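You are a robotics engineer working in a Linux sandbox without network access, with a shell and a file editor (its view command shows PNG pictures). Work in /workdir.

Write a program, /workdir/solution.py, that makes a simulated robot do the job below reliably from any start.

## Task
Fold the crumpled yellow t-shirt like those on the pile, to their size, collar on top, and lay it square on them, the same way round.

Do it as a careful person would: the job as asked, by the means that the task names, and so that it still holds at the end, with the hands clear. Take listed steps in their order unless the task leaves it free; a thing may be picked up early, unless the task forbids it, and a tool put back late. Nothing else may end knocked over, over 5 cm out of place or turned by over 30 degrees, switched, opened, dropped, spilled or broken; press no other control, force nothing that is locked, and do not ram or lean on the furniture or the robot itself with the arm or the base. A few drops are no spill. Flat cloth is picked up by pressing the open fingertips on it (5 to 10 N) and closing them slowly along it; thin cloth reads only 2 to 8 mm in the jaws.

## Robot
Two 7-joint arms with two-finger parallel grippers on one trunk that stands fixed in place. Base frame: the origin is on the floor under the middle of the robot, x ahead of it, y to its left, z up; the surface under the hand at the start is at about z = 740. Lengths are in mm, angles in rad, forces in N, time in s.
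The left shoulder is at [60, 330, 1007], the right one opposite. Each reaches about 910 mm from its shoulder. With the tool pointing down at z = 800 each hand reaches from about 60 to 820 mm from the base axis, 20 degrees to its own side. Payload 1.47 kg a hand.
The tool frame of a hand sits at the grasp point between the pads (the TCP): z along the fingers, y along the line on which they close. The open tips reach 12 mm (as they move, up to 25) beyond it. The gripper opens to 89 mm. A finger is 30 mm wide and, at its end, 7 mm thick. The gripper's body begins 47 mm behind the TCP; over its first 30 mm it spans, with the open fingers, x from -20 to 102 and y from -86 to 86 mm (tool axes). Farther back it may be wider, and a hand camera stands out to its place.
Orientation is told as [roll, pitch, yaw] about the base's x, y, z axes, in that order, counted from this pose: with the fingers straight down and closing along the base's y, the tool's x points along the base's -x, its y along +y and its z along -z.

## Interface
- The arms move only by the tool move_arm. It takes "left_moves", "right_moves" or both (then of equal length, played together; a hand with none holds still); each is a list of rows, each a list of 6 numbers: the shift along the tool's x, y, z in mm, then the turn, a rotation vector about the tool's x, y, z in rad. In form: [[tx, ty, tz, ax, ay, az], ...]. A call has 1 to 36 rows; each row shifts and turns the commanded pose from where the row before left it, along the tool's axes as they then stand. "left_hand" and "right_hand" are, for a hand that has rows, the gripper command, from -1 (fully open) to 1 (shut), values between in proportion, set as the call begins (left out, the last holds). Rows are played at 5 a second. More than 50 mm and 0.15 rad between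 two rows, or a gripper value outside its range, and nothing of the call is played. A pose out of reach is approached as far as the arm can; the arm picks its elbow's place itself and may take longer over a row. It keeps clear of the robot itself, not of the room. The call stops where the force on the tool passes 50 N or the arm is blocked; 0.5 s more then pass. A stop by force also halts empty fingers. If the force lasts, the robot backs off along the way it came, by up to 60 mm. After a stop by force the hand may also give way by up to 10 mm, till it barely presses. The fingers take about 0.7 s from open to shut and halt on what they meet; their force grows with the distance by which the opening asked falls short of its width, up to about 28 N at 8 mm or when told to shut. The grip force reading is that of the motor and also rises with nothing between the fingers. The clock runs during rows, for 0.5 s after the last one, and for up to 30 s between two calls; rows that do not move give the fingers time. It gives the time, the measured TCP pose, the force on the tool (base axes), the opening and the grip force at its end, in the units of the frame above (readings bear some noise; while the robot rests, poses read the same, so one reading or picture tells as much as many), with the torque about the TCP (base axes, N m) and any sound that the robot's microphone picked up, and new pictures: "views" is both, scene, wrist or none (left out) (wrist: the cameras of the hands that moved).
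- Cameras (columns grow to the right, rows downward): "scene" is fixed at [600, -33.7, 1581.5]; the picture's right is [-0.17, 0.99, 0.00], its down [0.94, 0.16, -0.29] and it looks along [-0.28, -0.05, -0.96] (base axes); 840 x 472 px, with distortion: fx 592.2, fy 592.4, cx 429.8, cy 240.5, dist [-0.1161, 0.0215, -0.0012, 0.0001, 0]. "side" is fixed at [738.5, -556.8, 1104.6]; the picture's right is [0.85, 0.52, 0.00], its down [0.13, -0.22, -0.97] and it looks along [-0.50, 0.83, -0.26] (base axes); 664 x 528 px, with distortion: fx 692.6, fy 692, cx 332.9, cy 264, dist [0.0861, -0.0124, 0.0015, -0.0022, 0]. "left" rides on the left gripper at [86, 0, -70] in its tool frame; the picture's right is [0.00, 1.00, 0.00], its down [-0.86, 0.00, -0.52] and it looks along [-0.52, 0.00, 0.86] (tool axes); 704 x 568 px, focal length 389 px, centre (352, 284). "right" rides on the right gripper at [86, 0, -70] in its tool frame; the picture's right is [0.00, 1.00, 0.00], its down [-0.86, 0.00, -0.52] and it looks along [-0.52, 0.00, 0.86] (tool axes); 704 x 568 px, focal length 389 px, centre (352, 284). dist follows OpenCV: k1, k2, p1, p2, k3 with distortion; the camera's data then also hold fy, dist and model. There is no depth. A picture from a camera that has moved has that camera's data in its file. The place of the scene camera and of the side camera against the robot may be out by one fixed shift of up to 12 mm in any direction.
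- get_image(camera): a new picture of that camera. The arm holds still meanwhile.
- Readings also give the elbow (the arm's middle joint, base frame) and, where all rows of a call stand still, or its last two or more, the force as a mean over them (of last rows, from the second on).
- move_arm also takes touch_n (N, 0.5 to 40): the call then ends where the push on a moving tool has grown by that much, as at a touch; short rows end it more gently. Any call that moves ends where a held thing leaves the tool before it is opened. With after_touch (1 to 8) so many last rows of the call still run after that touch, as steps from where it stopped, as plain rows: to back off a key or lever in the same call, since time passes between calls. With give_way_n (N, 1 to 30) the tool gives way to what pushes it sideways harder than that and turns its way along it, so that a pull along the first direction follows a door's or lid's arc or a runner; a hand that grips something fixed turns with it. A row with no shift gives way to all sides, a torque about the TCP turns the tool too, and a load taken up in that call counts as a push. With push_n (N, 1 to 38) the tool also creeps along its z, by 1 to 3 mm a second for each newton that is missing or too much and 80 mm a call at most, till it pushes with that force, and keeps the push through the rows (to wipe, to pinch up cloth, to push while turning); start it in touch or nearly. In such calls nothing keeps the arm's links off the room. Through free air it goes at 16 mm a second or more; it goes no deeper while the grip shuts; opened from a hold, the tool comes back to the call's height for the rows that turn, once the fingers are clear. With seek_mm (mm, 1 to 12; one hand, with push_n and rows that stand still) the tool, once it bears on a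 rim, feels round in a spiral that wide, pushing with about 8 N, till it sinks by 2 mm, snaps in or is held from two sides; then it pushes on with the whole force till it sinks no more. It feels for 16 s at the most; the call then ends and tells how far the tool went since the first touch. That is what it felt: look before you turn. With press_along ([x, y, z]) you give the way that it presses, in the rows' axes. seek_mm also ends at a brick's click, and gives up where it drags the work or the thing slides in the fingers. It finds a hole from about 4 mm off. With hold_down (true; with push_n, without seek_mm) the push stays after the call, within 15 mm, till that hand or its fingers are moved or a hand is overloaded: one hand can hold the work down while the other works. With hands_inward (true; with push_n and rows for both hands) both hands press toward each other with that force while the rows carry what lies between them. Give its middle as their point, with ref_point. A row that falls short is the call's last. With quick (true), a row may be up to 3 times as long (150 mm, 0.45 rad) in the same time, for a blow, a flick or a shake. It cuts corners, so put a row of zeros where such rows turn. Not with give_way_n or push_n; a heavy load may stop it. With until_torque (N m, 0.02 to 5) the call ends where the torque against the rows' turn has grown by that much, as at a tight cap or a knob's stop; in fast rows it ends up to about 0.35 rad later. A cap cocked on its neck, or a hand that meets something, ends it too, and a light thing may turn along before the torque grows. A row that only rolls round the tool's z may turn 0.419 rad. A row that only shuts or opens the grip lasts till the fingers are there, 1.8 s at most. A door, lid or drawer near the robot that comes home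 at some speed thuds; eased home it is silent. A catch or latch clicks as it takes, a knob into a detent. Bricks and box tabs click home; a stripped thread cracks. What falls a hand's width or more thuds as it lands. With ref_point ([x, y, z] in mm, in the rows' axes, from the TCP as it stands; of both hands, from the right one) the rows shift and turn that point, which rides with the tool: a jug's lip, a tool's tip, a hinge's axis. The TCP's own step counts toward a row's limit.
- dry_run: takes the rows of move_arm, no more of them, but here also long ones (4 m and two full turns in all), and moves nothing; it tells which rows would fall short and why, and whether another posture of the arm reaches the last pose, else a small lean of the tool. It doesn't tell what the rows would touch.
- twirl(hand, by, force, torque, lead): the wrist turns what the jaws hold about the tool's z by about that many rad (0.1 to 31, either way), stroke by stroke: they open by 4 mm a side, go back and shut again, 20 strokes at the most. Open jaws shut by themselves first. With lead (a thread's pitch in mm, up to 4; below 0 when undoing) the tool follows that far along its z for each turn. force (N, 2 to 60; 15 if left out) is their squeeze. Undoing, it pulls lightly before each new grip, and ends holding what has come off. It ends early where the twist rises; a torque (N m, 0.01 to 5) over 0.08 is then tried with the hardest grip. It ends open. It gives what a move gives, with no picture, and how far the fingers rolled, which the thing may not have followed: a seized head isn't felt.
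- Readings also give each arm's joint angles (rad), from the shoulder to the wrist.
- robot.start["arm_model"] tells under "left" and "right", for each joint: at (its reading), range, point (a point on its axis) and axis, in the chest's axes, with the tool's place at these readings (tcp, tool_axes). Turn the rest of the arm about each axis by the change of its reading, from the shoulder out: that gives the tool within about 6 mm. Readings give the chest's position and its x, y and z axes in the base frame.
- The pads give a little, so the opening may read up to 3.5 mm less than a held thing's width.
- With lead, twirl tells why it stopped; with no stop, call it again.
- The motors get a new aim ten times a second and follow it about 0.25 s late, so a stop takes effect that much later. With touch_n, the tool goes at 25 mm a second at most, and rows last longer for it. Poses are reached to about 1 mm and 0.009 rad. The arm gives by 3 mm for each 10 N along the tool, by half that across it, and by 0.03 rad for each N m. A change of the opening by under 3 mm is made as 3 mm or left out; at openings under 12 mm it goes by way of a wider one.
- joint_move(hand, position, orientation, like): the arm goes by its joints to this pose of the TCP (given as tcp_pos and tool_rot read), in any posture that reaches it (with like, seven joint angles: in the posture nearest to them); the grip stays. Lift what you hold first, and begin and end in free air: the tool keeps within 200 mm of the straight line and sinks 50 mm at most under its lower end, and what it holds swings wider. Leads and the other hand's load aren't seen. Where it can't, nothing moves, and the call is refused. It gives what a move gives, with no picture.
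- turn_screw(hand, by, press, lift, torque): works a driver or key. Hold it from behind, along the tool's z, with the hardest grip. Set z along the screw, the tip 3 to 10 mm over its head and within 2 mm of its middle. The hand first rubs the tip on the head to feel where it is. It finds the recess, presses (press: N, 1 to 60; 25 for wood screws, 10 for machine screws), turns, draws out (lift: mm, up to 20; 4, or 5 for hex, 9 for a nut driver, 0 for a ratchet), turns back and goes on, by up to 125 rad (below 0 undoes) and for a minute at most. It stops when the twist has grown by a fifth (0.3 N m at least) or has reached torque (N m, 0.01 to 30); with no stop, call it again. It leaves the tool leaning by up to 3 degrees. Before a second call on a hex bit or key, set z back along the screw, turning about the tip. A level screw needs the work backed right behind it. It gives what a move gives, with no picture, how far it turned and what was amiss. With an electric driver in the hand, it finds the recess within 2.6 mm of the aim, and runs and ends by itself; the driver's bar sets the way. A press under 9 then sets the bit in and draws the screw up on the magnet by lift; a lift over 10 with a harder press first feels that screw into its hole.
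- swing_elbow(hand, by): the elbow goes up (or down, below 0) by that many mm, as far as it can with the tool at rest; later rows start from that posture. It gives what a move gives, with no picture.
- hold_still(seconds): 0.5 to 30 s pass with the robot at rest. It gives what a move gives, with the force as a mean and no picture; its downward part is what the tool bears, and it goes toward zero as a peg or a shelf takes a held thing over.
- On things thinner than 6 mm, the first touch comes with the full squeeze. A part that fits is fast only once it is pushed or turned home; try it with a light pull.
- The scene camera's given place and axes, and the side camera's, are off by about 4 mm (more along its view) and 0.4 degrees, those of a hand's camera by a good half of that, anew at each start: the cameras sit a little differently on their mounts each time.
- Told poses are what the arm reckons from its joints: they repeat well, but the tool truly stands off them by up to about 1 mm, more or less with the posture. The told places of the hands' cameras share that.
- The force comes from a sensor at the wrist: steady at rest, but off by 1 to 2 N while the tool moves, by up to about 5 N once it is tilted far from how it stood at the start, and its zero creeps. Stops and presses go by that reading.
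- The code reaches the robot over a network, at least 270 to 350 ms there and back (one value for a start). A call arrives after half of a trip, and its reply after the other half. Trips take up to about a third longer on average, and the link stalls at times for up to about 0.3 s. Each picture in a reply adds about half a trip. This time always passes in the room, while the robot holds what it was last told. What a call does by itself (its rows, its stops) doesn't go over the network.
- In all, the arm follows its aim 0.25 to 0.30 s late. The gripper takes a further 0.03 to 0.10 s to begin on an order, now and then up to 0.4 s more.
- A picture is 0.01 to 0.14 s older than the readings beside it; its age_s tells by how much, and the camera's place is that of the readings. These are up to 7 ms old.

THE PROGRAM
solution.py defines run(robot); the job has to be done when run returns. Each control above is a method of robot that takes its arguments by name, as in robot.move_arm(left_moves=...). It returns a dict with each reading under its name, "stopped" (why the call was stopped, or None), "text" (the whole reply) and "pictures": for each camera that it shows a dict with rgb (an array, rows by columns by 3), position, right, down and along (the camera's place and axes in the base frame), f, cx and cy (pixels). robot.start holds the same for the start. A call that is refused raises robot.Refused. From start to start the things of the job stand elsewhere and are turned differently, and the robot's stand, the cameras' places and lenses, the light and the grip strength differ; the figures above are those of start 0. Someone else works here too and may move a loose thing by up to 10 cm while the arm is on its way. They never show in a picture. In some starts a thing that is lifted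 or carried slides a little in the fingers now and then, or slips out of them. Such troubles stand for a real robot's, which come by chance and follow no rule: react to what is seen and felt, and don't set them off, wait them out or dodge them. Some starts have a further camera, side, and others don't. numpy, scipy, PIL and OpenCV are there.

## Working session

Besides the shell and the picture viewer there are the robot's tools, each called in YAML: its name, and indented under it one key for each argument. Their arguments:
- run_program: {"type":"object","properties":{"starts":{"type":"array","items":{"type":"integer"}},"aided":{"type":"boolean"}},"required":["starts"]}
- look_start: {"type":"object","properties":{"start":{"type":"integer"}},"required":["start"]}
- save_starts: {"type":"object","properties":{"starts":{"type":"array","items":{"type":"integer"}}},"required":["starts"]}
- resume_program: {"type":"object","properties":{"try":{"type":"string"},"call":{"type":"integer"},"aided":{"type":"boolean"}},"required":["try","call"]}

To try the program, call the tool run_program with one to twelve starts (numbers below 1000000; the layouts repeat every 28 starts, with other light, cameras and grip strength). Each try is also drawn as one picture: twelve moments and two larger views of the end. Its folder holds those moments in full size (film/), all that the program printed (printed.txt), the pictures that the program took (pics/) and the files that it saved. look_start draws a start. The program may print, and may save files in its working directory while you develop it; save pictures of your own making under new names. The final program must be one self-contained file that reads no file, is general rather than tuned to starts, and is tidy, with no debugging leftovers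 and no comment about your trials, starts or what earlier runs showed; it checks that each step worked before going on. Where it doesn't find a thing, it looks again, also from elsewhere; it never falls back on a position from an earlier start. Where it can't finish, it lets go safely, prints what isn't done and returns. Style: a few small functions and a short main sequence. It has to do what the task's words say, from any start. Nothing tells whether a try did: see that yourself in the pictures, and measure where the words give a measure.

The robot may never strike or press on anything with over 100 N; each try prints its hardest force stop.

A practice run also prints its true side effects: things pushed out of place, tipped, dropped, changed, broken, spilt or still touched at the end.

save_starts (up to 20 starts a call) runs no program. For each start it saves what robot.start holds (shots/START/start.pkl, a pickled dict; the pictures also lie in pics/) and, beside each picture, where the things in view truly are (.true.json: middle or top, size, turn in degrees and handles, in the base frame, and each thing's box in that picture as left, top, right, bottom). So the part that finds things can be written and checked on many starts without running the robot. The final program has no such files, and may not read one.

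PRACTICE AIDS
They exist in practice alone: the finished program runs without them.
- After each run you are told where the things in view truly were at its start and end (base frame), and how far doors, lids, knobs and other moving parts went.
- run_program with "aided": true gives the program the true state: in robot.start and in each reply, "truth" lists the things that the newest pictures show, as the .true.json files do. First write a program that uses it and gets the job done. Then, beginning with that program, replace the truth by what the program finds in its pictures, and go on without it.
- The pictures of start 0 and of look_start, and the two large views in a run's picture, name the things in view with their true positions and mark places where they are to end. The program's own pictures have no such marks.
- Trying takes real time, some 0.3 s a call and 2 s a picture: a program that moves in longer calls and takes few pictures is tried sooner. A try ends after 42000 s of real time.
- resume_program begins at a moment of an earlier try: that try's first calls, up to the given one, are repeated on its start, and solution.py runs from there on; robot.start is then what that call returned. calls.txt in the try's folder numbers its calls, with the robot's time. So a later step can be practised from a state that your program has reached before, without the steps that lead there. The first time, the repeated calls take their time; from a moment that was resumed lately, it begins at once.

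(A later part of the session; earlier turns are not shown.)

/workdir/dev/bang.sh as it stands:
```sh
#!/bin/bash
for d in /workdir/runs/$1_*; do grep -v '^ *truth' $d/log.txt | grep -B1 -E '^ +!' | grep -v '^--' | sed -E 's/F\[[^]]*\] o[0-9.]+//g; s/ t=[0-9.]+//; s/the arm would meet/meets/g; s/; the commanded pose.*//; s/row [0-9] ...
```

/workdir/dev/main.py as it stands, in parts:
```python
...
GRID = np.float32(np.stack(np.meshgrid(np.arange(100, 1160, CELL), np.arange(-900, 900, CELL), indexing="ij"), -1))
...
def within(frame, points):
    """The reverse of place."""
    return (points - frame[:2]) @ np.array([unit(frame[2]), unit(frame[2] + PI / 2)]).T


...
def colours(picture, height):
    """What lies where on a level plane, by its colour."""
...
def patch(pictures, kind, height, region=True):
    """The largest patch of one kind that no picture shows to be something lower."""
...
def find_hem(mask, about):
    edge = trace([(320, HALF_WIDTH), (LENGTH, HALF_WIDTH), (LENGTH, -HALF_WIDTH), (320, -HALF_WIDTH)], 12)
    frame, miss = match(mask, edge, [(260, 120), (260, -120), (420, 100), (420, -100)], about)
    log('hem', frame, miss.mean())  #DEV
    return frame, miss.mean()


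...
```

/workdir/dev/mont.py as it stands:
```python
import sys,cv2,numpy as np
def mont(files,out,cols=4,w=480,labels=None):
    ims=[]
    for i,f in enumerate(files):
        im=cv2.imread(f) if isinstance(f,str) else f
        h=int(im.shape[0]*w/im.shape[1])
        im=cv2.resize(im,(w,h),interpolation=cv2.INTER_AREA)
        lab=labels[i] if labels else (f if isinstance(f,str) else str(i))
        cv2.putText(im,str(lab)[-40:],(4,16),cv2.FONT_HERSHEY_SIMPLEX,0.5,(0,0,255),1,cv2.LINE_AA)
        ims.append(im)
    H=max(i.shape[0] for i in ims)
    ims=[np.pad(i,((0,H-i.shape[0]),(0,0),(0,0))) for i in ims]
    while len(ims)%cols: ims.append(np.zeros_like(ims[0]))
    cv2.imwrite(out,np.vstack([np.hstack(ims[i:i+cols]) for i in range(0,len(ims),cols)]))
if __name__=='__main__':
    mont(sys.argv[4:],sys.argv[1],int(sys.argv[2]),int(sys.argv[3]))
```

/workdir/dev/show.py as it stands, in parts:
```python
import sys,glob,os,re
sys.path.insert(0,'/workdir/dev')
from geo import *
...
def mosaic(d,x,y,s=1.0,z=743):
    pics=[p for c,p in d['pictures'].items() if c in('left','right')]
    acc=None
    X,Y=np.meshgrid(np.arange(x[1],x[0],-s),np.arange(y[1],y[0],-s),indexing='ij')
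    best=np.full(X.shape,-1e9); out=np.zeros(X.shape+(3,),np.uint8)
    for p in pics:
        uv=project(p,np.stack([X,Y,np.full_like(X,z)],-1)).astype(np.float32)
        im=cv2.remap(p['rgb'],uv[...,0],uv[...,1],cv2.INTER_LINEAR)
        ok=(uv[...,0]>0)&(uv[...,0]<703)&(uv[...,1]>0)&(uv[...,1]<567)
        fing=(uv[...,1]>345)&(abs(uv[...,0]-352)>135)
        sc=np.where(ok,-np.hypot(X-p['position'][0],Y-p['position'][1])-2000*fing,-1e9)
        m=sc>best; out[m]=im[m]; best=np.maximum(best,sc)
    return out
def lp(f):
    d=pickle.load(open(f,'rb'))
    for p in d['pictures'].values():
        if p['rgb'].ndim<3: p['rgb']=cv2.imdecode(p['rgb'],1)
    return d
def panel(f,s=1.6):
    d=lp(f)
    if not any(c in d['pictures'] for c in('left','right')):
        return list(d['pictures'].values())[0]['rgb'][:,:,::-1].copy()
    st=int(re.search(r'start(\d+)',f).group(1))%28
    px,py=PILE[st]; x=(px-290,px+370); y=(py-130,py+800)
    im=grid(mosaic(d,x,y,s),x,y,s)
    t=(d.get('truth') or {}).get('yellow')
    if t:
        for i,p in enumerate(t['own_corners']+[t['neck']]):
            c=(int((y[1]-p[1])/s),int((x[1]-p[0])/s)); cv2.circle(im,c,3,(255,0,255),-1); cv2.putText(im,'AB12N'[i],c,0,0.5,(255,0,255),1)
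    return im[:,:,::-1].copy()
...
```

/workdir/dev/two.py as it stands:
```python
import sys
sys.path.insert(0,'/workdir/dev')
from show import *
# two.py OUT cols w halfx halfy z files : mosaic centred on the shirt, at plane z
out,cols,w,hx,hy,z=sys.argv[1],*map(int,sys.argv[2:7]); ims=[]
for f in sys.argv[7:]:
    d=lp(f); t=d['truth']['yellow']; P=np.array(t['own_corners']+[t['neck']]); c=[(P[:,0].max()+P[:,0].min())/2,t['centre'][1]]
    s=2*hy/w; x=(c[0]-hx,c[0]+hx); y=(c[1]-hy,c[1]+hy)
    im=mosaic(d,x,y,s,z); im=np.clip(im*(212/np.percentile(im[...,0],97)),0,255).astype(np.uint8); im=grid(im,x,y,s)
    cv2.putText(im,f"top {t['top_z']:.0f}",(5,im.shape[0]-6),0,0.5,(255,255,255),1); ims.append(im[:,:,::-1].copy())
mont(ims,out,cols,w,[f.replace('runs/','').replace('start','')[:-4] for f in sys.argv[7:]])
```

View /tmp/a.png

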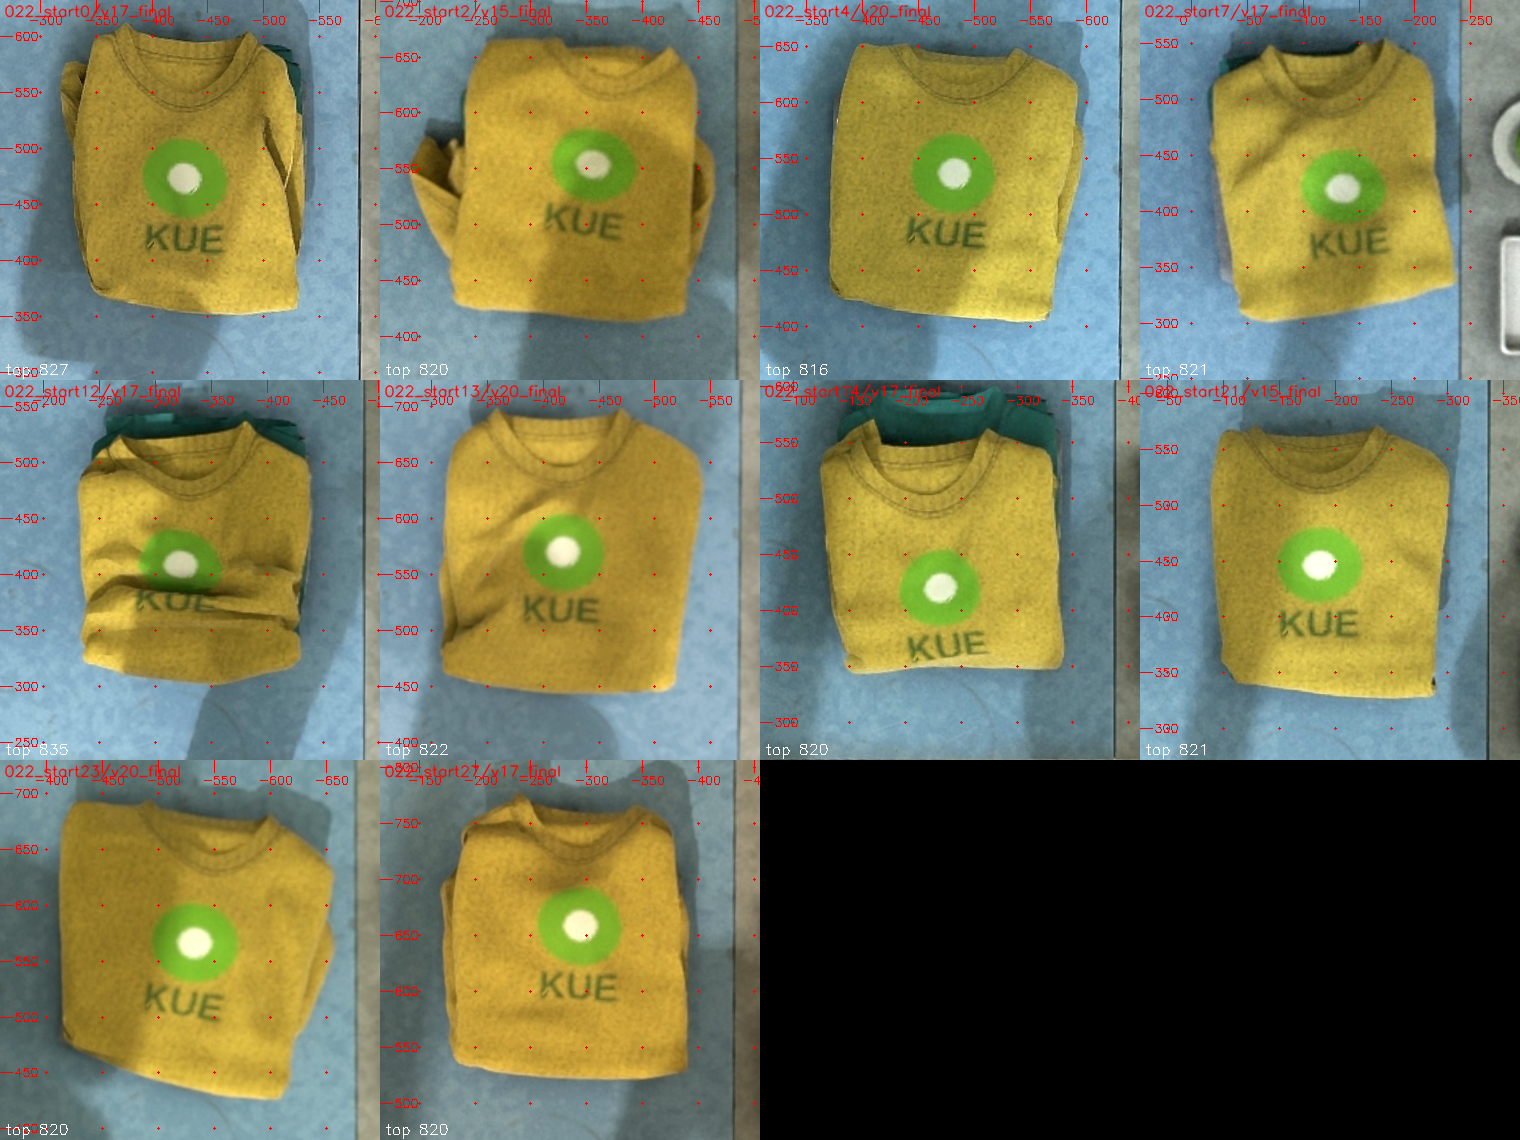

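```bash
cd /workdir; dev/bang.sh 022 6 330 J; grep -v truth runs/022_start4/log.txt | sed -E 's/J\[[^]]*\]//g' | cut -c1-150 | awk 'NR%4==0' | head -50
```

```text
0: [83] fold_sides.fold_side.pinch | l [409,211,745] [-0.04,0.28,-0.01] J[-0.1,0.0,0.3,2.8,-0.9,0.1,1.0] | r [710,106,746] [-0.03,0.31,-0.0] J[0.6,1.3,0.1,0.7,-0.4,1.0,0.8] ! missed ['left']
10: hem [129.69,-87.38,-0.04] 11.84000015258789 ! setback the shirt didn't spread out
21: [102] stack | l [348,-114,805] [-1.55,0.61,0.7] J[2.4,0.8,-1.2,2.3,2.7,0.3,-2.9] | r [351,-269,805] [-1.55,-0.1,0.7] J[0.7,-0.8,-1.2,3.2,-2.1,0.4,3.0] ! right hand : (row 21: meets the robot's body; short by 2.0 mm and 0.052 rad)
21: [105] stack.release | l [329,-115,806] [-1.55,0.61,0.7] J[2.5,0.8,-1.2,2.4,2.8,0.3,-2.8] | r [351,-271,802] [-1.55,-0.09,0.64] J[0.7,-0.8,-1.2,3.2,-2.1,0.4,3.0] ! right hand : (row 1: joint 4,7 at its end (1 is at the shoulder); short by 19.0 mm and 0.105 rad)
3: [50] fold_sides.lift_shoulders | l [387,181,855] [-0.04,-0.3,0.04] J[-0.8,0.0,1.2,2.3,0.1,1.2,0.3] | r [351,-123,855] [-0.03,-0.25,0.04] J[-0.5,-0.2,1.0,2.4,0.3,1.1,0.3] ! setback the shirt slipped from the fingers
7: [68] fold_sides.fold_side.release | r [298,216,760] [-0.05,0.27,-0.54] J[1.1,1.3,0.6,0.7,-0.9,1.8,1.5] ! right hand : (row 1: meets the other arm; short by 21.0 mm and 0.087 rad)
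7: [79] fold_sides.fold_side | r [597,256,771] [-0.48,0.28,1.23] J[1.2,1.3,-0.6,1.5,0.0,-0.8,2.1] | l [299,233,833] [-0.07,-0.05,-0.25] J[-0.4,-0.7,0.6,2.9,0.8,1.1,-0.4] ! the right forearm leant on something,up to 5 N
7: [82] fold_sides.fold_side.release | r [564,223,832] [-0.47,0.29,1.23] J[1.3,1.1,-0.7,1.8,-0.0,-0.9,2.1] ! the right wrist leant on something,up to 4 N
[3] __init__.look.go t=7.8 | l [520, 102, 1212] [-1.57, 0.33, 0.0] F[0.1, -0.2, -0.3] o88.9  | r [520, -299, 1212] [1.57, 0.33, 0.0] F[-0.3, -0.2, -0.
[9] take_sleeves.go t=15.6 | r [380, -460, 1100] [0.8, 0.2, 0.0] F[0.0, -0.4, 0.0] o88.9 
[13] take_sleeves.pinch t=26.9 | l [499, 121, 743] [1.7, -0.0, -0.0] F[0.0, -0.4, 5.8] o3.5 
[18] take_sleeves.go t=43.3 | r [630, -134, 882] [1.11, 0.25, 0.0] F[0.0, -0.3, -0.3] o88.9 
[22] take_sleeves.pinch t=50.4 | r [673, -2, 746] [1.11, 0.26, 0.0] F[0.2, 0.2, 4.6] o4.3 
[25] lay_out t=66.5 | l [384, 296, 754] [1.57, 0.0, 0.0] F[-0.3, -1.1, -0.1] o3.5  | r [384, -206, 754] [1.57, 0.0, 0.0] F[0.7, 0.8, 1.3] o4.3 
hem [222.17, 59.42, -0.11] 3.819999933242798
[33] open_collar.pinch t=84.6 | l [692, 158, 746] [-0.12, 0.2, 0.0] F[-0.1, -0.2, 0.3] o32.0  | r [659, -137, 745] [-0.11, 0.2, 0.0] F[-0.9, -0.8, 6.4
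[37] open_collar t=101.0 | l [725, 193, 754] [0.01, 0.2, 0.0] F[-0.4, -2.1, -0.7] o3.5  | r [723, -105, 747] [0.01, 0.2, -0.0] F[-0.1, 1.5, 0.2] o4.3 
body [276.39, 35.8, 0.02] 6.289999961853027 9.510000228881836
[46] fold_sides.lift_shoulders.pinch t=122.9 | l [344, 183, 745] [0.02, 0.16, -0.0] F[-0.1, -0.5, 6.2] o3.9  | r [339, -112, 746] [0.02, 0.26, 0.0] F[
[51] fold_sides.lift_shoulders.release t=130.8 | l [326, 184, 859] [0.02, 0.13, 0.02] F[-0.4, 0.2, -0.4] o30.4  | r [316, -114, 858] [0.02, 0.26, 0.0]
[56] fold_sides.fold_side.pinch t=142.2 | r [363, -194, 751] [-0.01, 0.22, 0.0] F[0.4, -0.4, 0.3] o32.0  | l [677, -108, 751] [-0.01, 0.19, 0.0] F[-0.
[60] fold_sides.fold_side t=157.1 | l [680, -128, 764] [-0.01, 0.2, -0.7] F[0.0, 0.3, -0.3] o3.9  | r [365, -72, 837] [-0.01, 0.22, 0.25] F[0.6, -0.2,
[65] fold_sides.fold_side t=167.4 | r [365, -35, 764] [-0.01, 0.22, -0.6] F[0.8, -0.1, -0.1] o4.3 
[69] fold_sides.look.go t=178.2 | l [495, 153, 1212] [-1.57, 0.33, 0.0] F[-0.1, 0.8, 0.2] o88.9  | r [495, -248, 1212] [1.57, 0.33, 0.0] F[-0.1, 0.1, 
[74] fold_sides.fold_side.pinch t=185.9 | l [386, 195, 745] [-0.04, 0.25, -0.0] F[-2.7, -0.1, 11.5] o32.0  | r [688, 95, 745] [-0.04, 0.21, -0.0] F[-0
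[79] fold_sides.fold_side.release t=194.7 | r [676, 4, 858] [-0.03, 0.21, 0.7] F[-0.3, -0.8, -0.2] o29.6 
[83] fold_sides.fold_side.release t=203.3 | l [374, -72, 832] [-0.04, 0.24, 0.6] F[0.0, -0.3, 0.0] o30.0 
[87] fold_half.pinch.go t=212.1 | l [728, 32, 836] [-1.6, 0.55, 0.0] F[0.5, 0.2, -0.7] o37.8  | r [724, -122, 836] [1.55, 0.55, 0.0] F[-0.3, -0.3, 0.2
[91] fold_half t=224.1 | l [349, 36, 786] [-1.6, 0.54, 0.01] F[-0.2, 0.1, -0.6] o3.5  | r [346, -110, 786] [1.54, 0.55, 0.0] F[-0.4, 0.1, 0.5] o3.9 
[96] fetch_pile.look.go t=233.0 | r [520, -500, 1191] [1.57, 0.24, -0.08] F[0.0, 0.3, 0.1] o88.5 
[100] fetch_pile.slide_pile t=242.2 | r [541, -519, 735] [1.57, 0.0, 0.0] F[0.2, 0.0, 0.2] o88.5 
[105] stack.look.go t=251.1 | l [433, 161, 1212] [-1.57, 0.33, 0.0] F[-0.2, 0.1, -0.4] o88.9  | r [433, -241, 1212] [1.57, 0.33, 0.0] F[0.0, 0.2, 0.2]
[109] stack.go.unwind t=261.3 | r [444, -220, 1000] [-1.27, -0.0, -0.0] F[0.3, 0.2, -0.3] o88.5 
[113] stack.pinch t=268.8 | l [515, 33, 754] [-1.63, 0.6, 0.0] F[-0.6, 1.1, 5.0] o44.9  | r [505, -121, 747] [-1.63, -0.1, 0.0] F[-0.5, -1.1, 6.5] o44
[118] stack t=289.6 | l [436, -325, 805] [-1.49, 0.6, 0.7] F[1.5, -0.1, 3.4] o4.3  | r [450, -479, 805] [-1.48, -0.1, 0.7] F[0.8, -0.1, -0.6] o7.0 
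[123] stack.go.unwind t=298.0 | l [480, 157, 1101] [-1.57, 0.3, 0.0] F[0.4, 0.3, -0.9] o35.5 
[127] slide_pile.go t=306.5 | r [538, -258, 886] [-1.57, 0.75, 0.0] F[0.9, 0.3, 0.3] o88.9 
[132] look.go t=319.1 | r [519, -500, 1191] [1.57, 0.24, -0.07] F[0.3, -0.1, 0.1] o88.9 
```

```bash
cd /workdir; cp dev/main.py dev/main_022.py; cat dev/show.py | head -40; cat > /tmp/t1.py <<'E'
import sys,glob,pickle
sys.path.insert(0,'/workdir/dev')
exec(open('/workdir/dev/main.py').read().replace('#DEV','#D'))
GHOST=False
def log(*a): pass
from show import lp
for k in (0,2,3,4,7,12,13,14,21,23,27):
    f=glob.glob(f'/workdir/runs/022_start{k}/v05_*.pkl')[0]
    d=lp(f); P=list(d['pictures'].values())
    m=patch(P,'shirt',4)
    hem,miss=find_hem(m,0)
    ins=within(hem,GRID[m]); t=d['truth']['yellow']
    tops=[int(ins[np.abs(ins[:,1]-v)<10,0].min()) for v in (150,100,50,0,-50,-100,-150)]
    pr=np.any([colours(p,4)['print'] for p in P],0)&m
    print(k,hem.round(2),round(float(miss),1),tops,'v',int(ins[:,1].max()),int(ins[:,1].min()),'print',pr.sum()*4,'truth',within(hem,np.array(t['own_corners'])[:,:2]).round().astype(int).tolist(),within(hem,np.array(t['neck'][:2])).round())
E
python3 /tmp/t1.py
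```

```text
import sys,glob,os,re
sys.path.insert(0,'/workdir/dev')
from geo import *
from mont import mont
def mosaic(d,x,y,s=1.0,z=743):
    pics=[p for c,p in d['pictures'].items() if c in('left','right')]
    acc=None
    X,Y=np.meshgrid(np.arange(x[1],x[0],-s),np.arange(y[1],y[0],-s),indexing='ij')
    best=np.full(X.shape,-1e9); out=np.zeros(X.shape+(3,),np.uint8)
    for p in pics:
        uv=project(p,np.stack([X,Y,np.full_like(X,z)],-1)).astype(np.float32)
        im=cv2.remap(p['rgb'],uv[...,0],uv[...,1],cv2.INTER_LINEAR)
        ok=(uv[...,0]>0)&(uv[...,0]<703)&(uv[...,1]>0)&(uv[...,1]<567)
        fing=(uv[...,1]>345)&(abs(uv[...,0]-352)>135)
        sc=np.where(ok,-np.hypot(X-p['position'][0],Y-p['position'][1])-2000*fing,-1e9)
        m=sc>best; out[m]=im[m]; best=np.maximum(best,sc)
    return out
def lp(f):
    d=pickle.load(open(f,'rb'))
    for p in d['pictures'].values():
        if p['rgb'].ndim<3: p['rgb']=cv2.imdecode(p['rgb'],1)
    return d
def panel(f,s=1.6):
    d=lp(f)
    if not any(c in d['pictures'] for c in('left','right')):
        return list(d['pictures'].values())[0]['rgb'][:,:,::-1].copy()
    st=int(re.search(r'start(\d+)',f).group(1))%28
    px,py=PILE[st]; x=(px-290,px+370); y=(py-130,py+800)
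    im=grid(mosaic(d,x,y,s),x,y,s)
    t=(d.get('truth') or {}).get('yellow')
    if t:
        for i,p in enumerate(t['own_corners']+[t['neck']]):
            c=(int((y[1]-p[1])/s),int((x[1]-p[0])/s)); cv2.circle(im,c,3,(255,0,255),-1); cv2.putText(im,'AB12N'[i],c,0,0.5,(255,0,255),1)
    return im[:,:,::-1].copy()
PILE={0:(491,-438),1:(491,-338),2:(541,-338),3:(491,-538),4:(541,-488),5:(491,-338),6:(541,-338),7:(441,-88),8:(491,-438),9:(441,-488),10:(491,-638),11:(491,-438),12:(441,-338),13:(591,-438),14:(491,-238),15:(491,-438),16:(541,-388),17:(441,-388),18:(491,-638),19:(491,-438),20:(491,-488),21:(441,-188),22:(441,-288),23:(591,-538),24:(441,-388),25:(491,-438),26:(591,-438),27:(641,-288)}
if __name__=='__main__':
    fs=sys.argv[4:]
    mont([panel(f) for f in fs],sys.argv[1],int(sys.argv[2]),int(sys.argv[3]),[f.replace('runs/','')[:-4] for f in fs])
0 [2.7312e+02 3.1650e+01 3.0000e-02] 3.5 [51, 31, 30, 30, 15, 27, 40] v 266 -253 print 0 truth [[477, 162], [452, -153], [94, -247], [107, 264]] [36.  5.]
2 [ 2.6972e+02  6.5160e+01 -1.0000e-02] 5.5 [22, -1, -18, -3, -13, 3, 28] v 209 -249 print 0 truth [[468, 162], [467, -157], [98, -248], [74, 150]] [ 2. 12.]
3 [ 2.6738e+02  2.2370e+01 -1.0000e-02] 3.5 [53, 19, 2, 6, -6, 13, 31] v 266 -265 print 0 truth [[467, 152], [459, -166], [93, -262], [110, 260]] [10.  6.]
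4 [ 2.6127e+02  4.9770e+01 -1.0000e-02] 2.9 [59, 45, 40, 28, 31, 35, 52] v 261 -262 print 0 truth [[474, 170], [458, -160], [96, -258], [94, 261]] [53. -5.]
7 [ 2.0376e+02  3.1833e+02 -1.0000e-02] 4.3 [40, 23, 21, 22, 22, 23, 33] v 262 -271 print 0 truth [[470, 166], [457, -156], [91, -266], [96, 258]] [33. -6.]
12 [2.6683e+02 5.5000e+01 1.0000e-02] 2.5 [48, 37, 21, 21, 14, 24, 42] v 266 -255 print 0 truth [[463, 176], [474, -168], [110, -243], [92, 269]] [24.  6.]
13 [3.1528e+02 4.0660e+01 1.0000e-02] 3.3 [47, 35, 39, 38, 18, 33, 47] v 268 -253 print 0 truth [[469, 154], [453, -174], [90, -252], [96, 268]] [60.  2.]
14 [ 2.4096e+02  1.9387e+02 -7.0000e-02] 2.7 [47, 35, 22, 24, 16, 21, 42] v 258 -273 print 0 truth [[475, 171], [468, -156], [109, -267], [91, 256]] [35. -9.]
21 [2.3304e+02 2.0918e+02 1.0000e-02] 2.7 [38, 21, 5, 8, -5, 18, 43] v 274 -260 print 0 truth [[477, 169], [461, -161], [93, -256], [98, 275]] [12. 12.]
23 [317.9  20.   -0. ] 2.7 [63, 46, 38, 28, 26, 26, 40] v 258 -261 print 0 truth [[470, 166], [465, -159], [116, -252], [91, 256]] [ 57. -15.]
27 [ 3.6900e+02  1.1897e+02 -2.0000e-02] 2.8 [54, 37, 31, 32, 43, 50, 55] v 261 -253 print 0 truth [[472, 168], [458, -163], [95, -247], [89, 261]] [55. -5.]
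```

```bash
cd /workdir; python3 dev/two.py /tmp/a.png 4 400 280 330 744 runs/022_start{0,2,4,27}/v04*.pkl runs/022_start{0,2,4,27}/v05*.pkl
```

```text
(no output)
```

View /tmp/a.png

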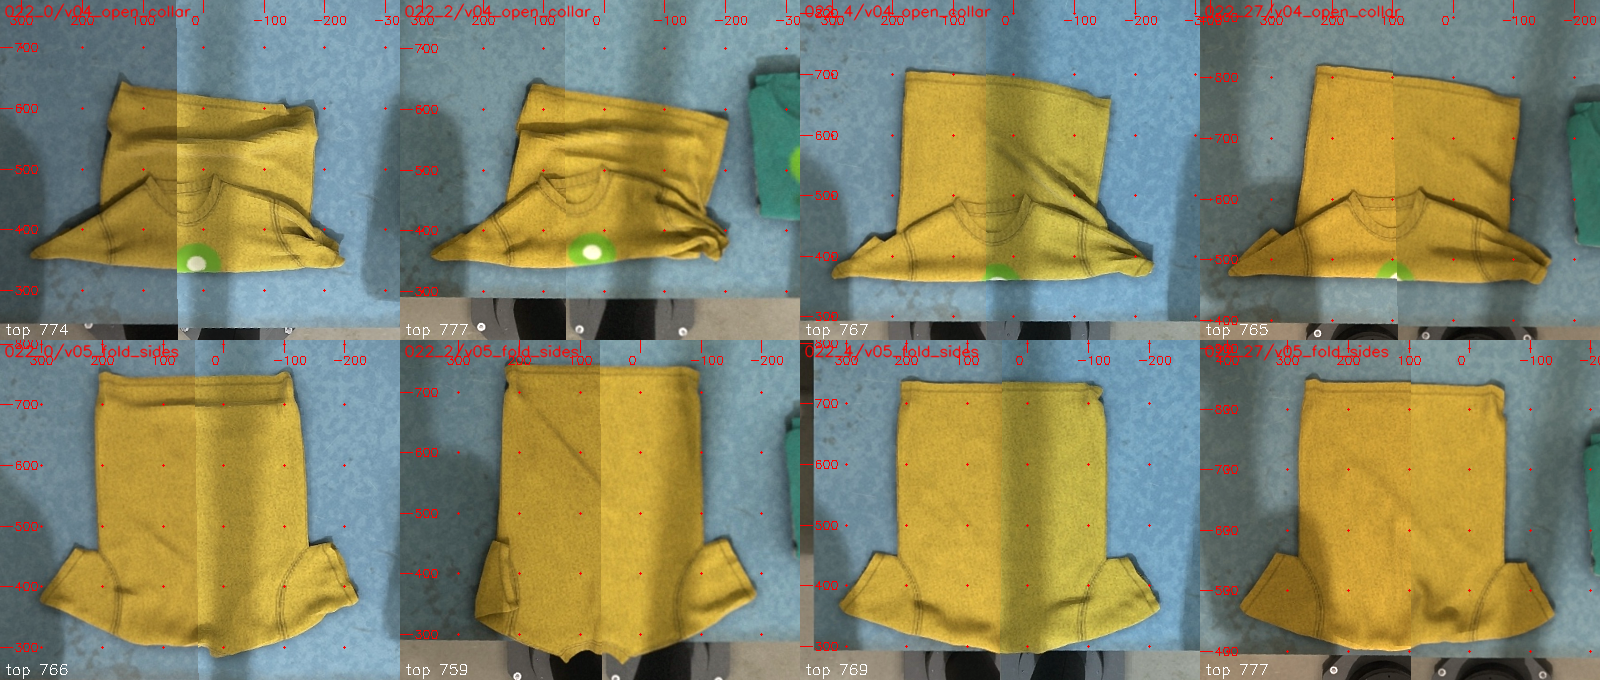

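```bash
cd /workdir; cat > /tmp/t2.py <<'E'
import sys,glob
sys.path.insert(0,'/workdir/dev')
from show import lp
for k in (4,2):
    d=lp(glob.glob(f'/workdir/runs/022_start{k}/v*_final.pkl')[0])
    for n,t in d['truth'].items(): print(k,n,t)
E
python3 /tmp/t2.py | cut -c1-900; cat runs/022_start4/printed.txt | tail -20 | cut -c1-600
```

```text
4 yellow {'name': 'yellow t-shirt', 'centre': [522.0, -478.0, 795.0], 'corners': [[661.0, -396.0, 774.0], [428.0, -372.0, 798.0], [405.0, -568.0, 800.0], [630.0, -590.0, 770.0]], 'top_z': 816.0, 'own_corners': [[627.0, -412.0, 785.0], [592.0, -577.0, 783.0], [578.0, -442.0, 795.0], [563.0, -470.0, 787.0]], 'lies_open': 0.3, 'neck': [652.0, -489.0, 760.0]}
4 teal {'name': 'folded teal t-shirt', 'centre': [519.0, -479.0, 771.0], 'size': [215.0, 244.0, 21.0], 'yaw': -95.0, 'tilt': 0, 'foot_top_z': [761.0, 781.0]}
4 grey {'name': 'folded grey t-shirt', 'centre': [524.0, -469.0, 750.0], 'size': [215.0, 244.0, 21.0], 'yaw': -94.0, 'tilt': 0, 'foot_top_z': [738.0, 762.0]}
4 dough {'name': 'dough saucer', 'centre': [565.0, -730.0, 746.0], 'size': [90.0, 90.0, 13.0], 'yaw': -90.0, 'tilt': 0, 'foot_top_z': [740.0, 753.0]}
4 catch {'name': 'catch dish', 'centre': [415.0, -720.0, 748.0], 'size': [56.0, 115.0, 17.0], 'yaw': -90.0, 'tilt': 0, 'foot_top_z': [740.0, 757.0]}
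4 press {'name': 'press barrel', 'centre': [500.0, -815.0, 778.0], 'size': [58.0, 58.0, 76.0], 'yaw': -90.0, 'tilt': 0, 'foot_top_z': [740.0, 816.0]}
4 noodle {'name': 'noodle die', 'centre': [390.0, -815.0, 747.0], 'size': [49.0, 49.0, 14.0], 'yaw': -90.0, 'tilt': 0, 'foot_top_z': [740.0, 754.0]}
2 yellow {'name': 'yellow t-shirt', 'centre': [531.0, -335.0, 794.0], 'corners': [[674.0, -264.0, 775.0], [433.0, -234.0, 796.0], [424.0, -432.0, 815.0], [647.0, -449.0, 777.0]], 'top_z': 820.0, 'own_corners': [[580.0, -199.0, 743.0], [574.0, -445.0, 765.0], [554.0, -330.0, 790.0], [602.0, -305.0, 783.0]], 'lies_open': 0.33, 'neck': [668.0, -374.0, 773.0]}
2 teal {'name': 'folded teal t-shirt', 'centre': [541.0, -338.0, 771.0], 'size': [215.0, 244.0, 21.0], 'yaw': -89.0, 'tilt': 0, 'foot_top_z': [761.0, 781.0]}
2 grey {'name': 'folded grey t-shirt', 'centre': [539.0, -346.0, 750.0], 'size': [215.0, 244.0, 21.0], 'yaw': -91.0, 'tilt': 0, 'foot_top_z': [738.0, 762.0]}
2 catch {'name': 'catch dish', 'centre': [415.0, -570.0, 748.0], 'size': [56.0, 115.0, 17.0], 'yaw': -90.0, 'tilt': 0, 'foot_top_z': [740.0, 757.0]}
2 dough {'name': 'dough saucer', 'centre': [565.0, -580.0, 746.0], 'size': [90.0, 90.0, 13.0], 'yaw': -90.0, 'tilt': 0, 'foot_top_z': [740.0, 753.0]}
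2 press {'name': 'press barrel', 'centre': [500.0, -665.0, 778.0], 'size': [58.0, 58.0, 76.0], 'yaw': -90.0, 'tilt': 0, 'foot_top_z': [740.0, 816.0]}
2 noodle {'name': 'noodle die', 'centre': [390.0, -665.0, 747.0], 'size': [49.0, 49.0, 14.0], 'yaw': -90.0, 'tilt': 0, 'foot_top_z': [740.0, 754.0]}
```

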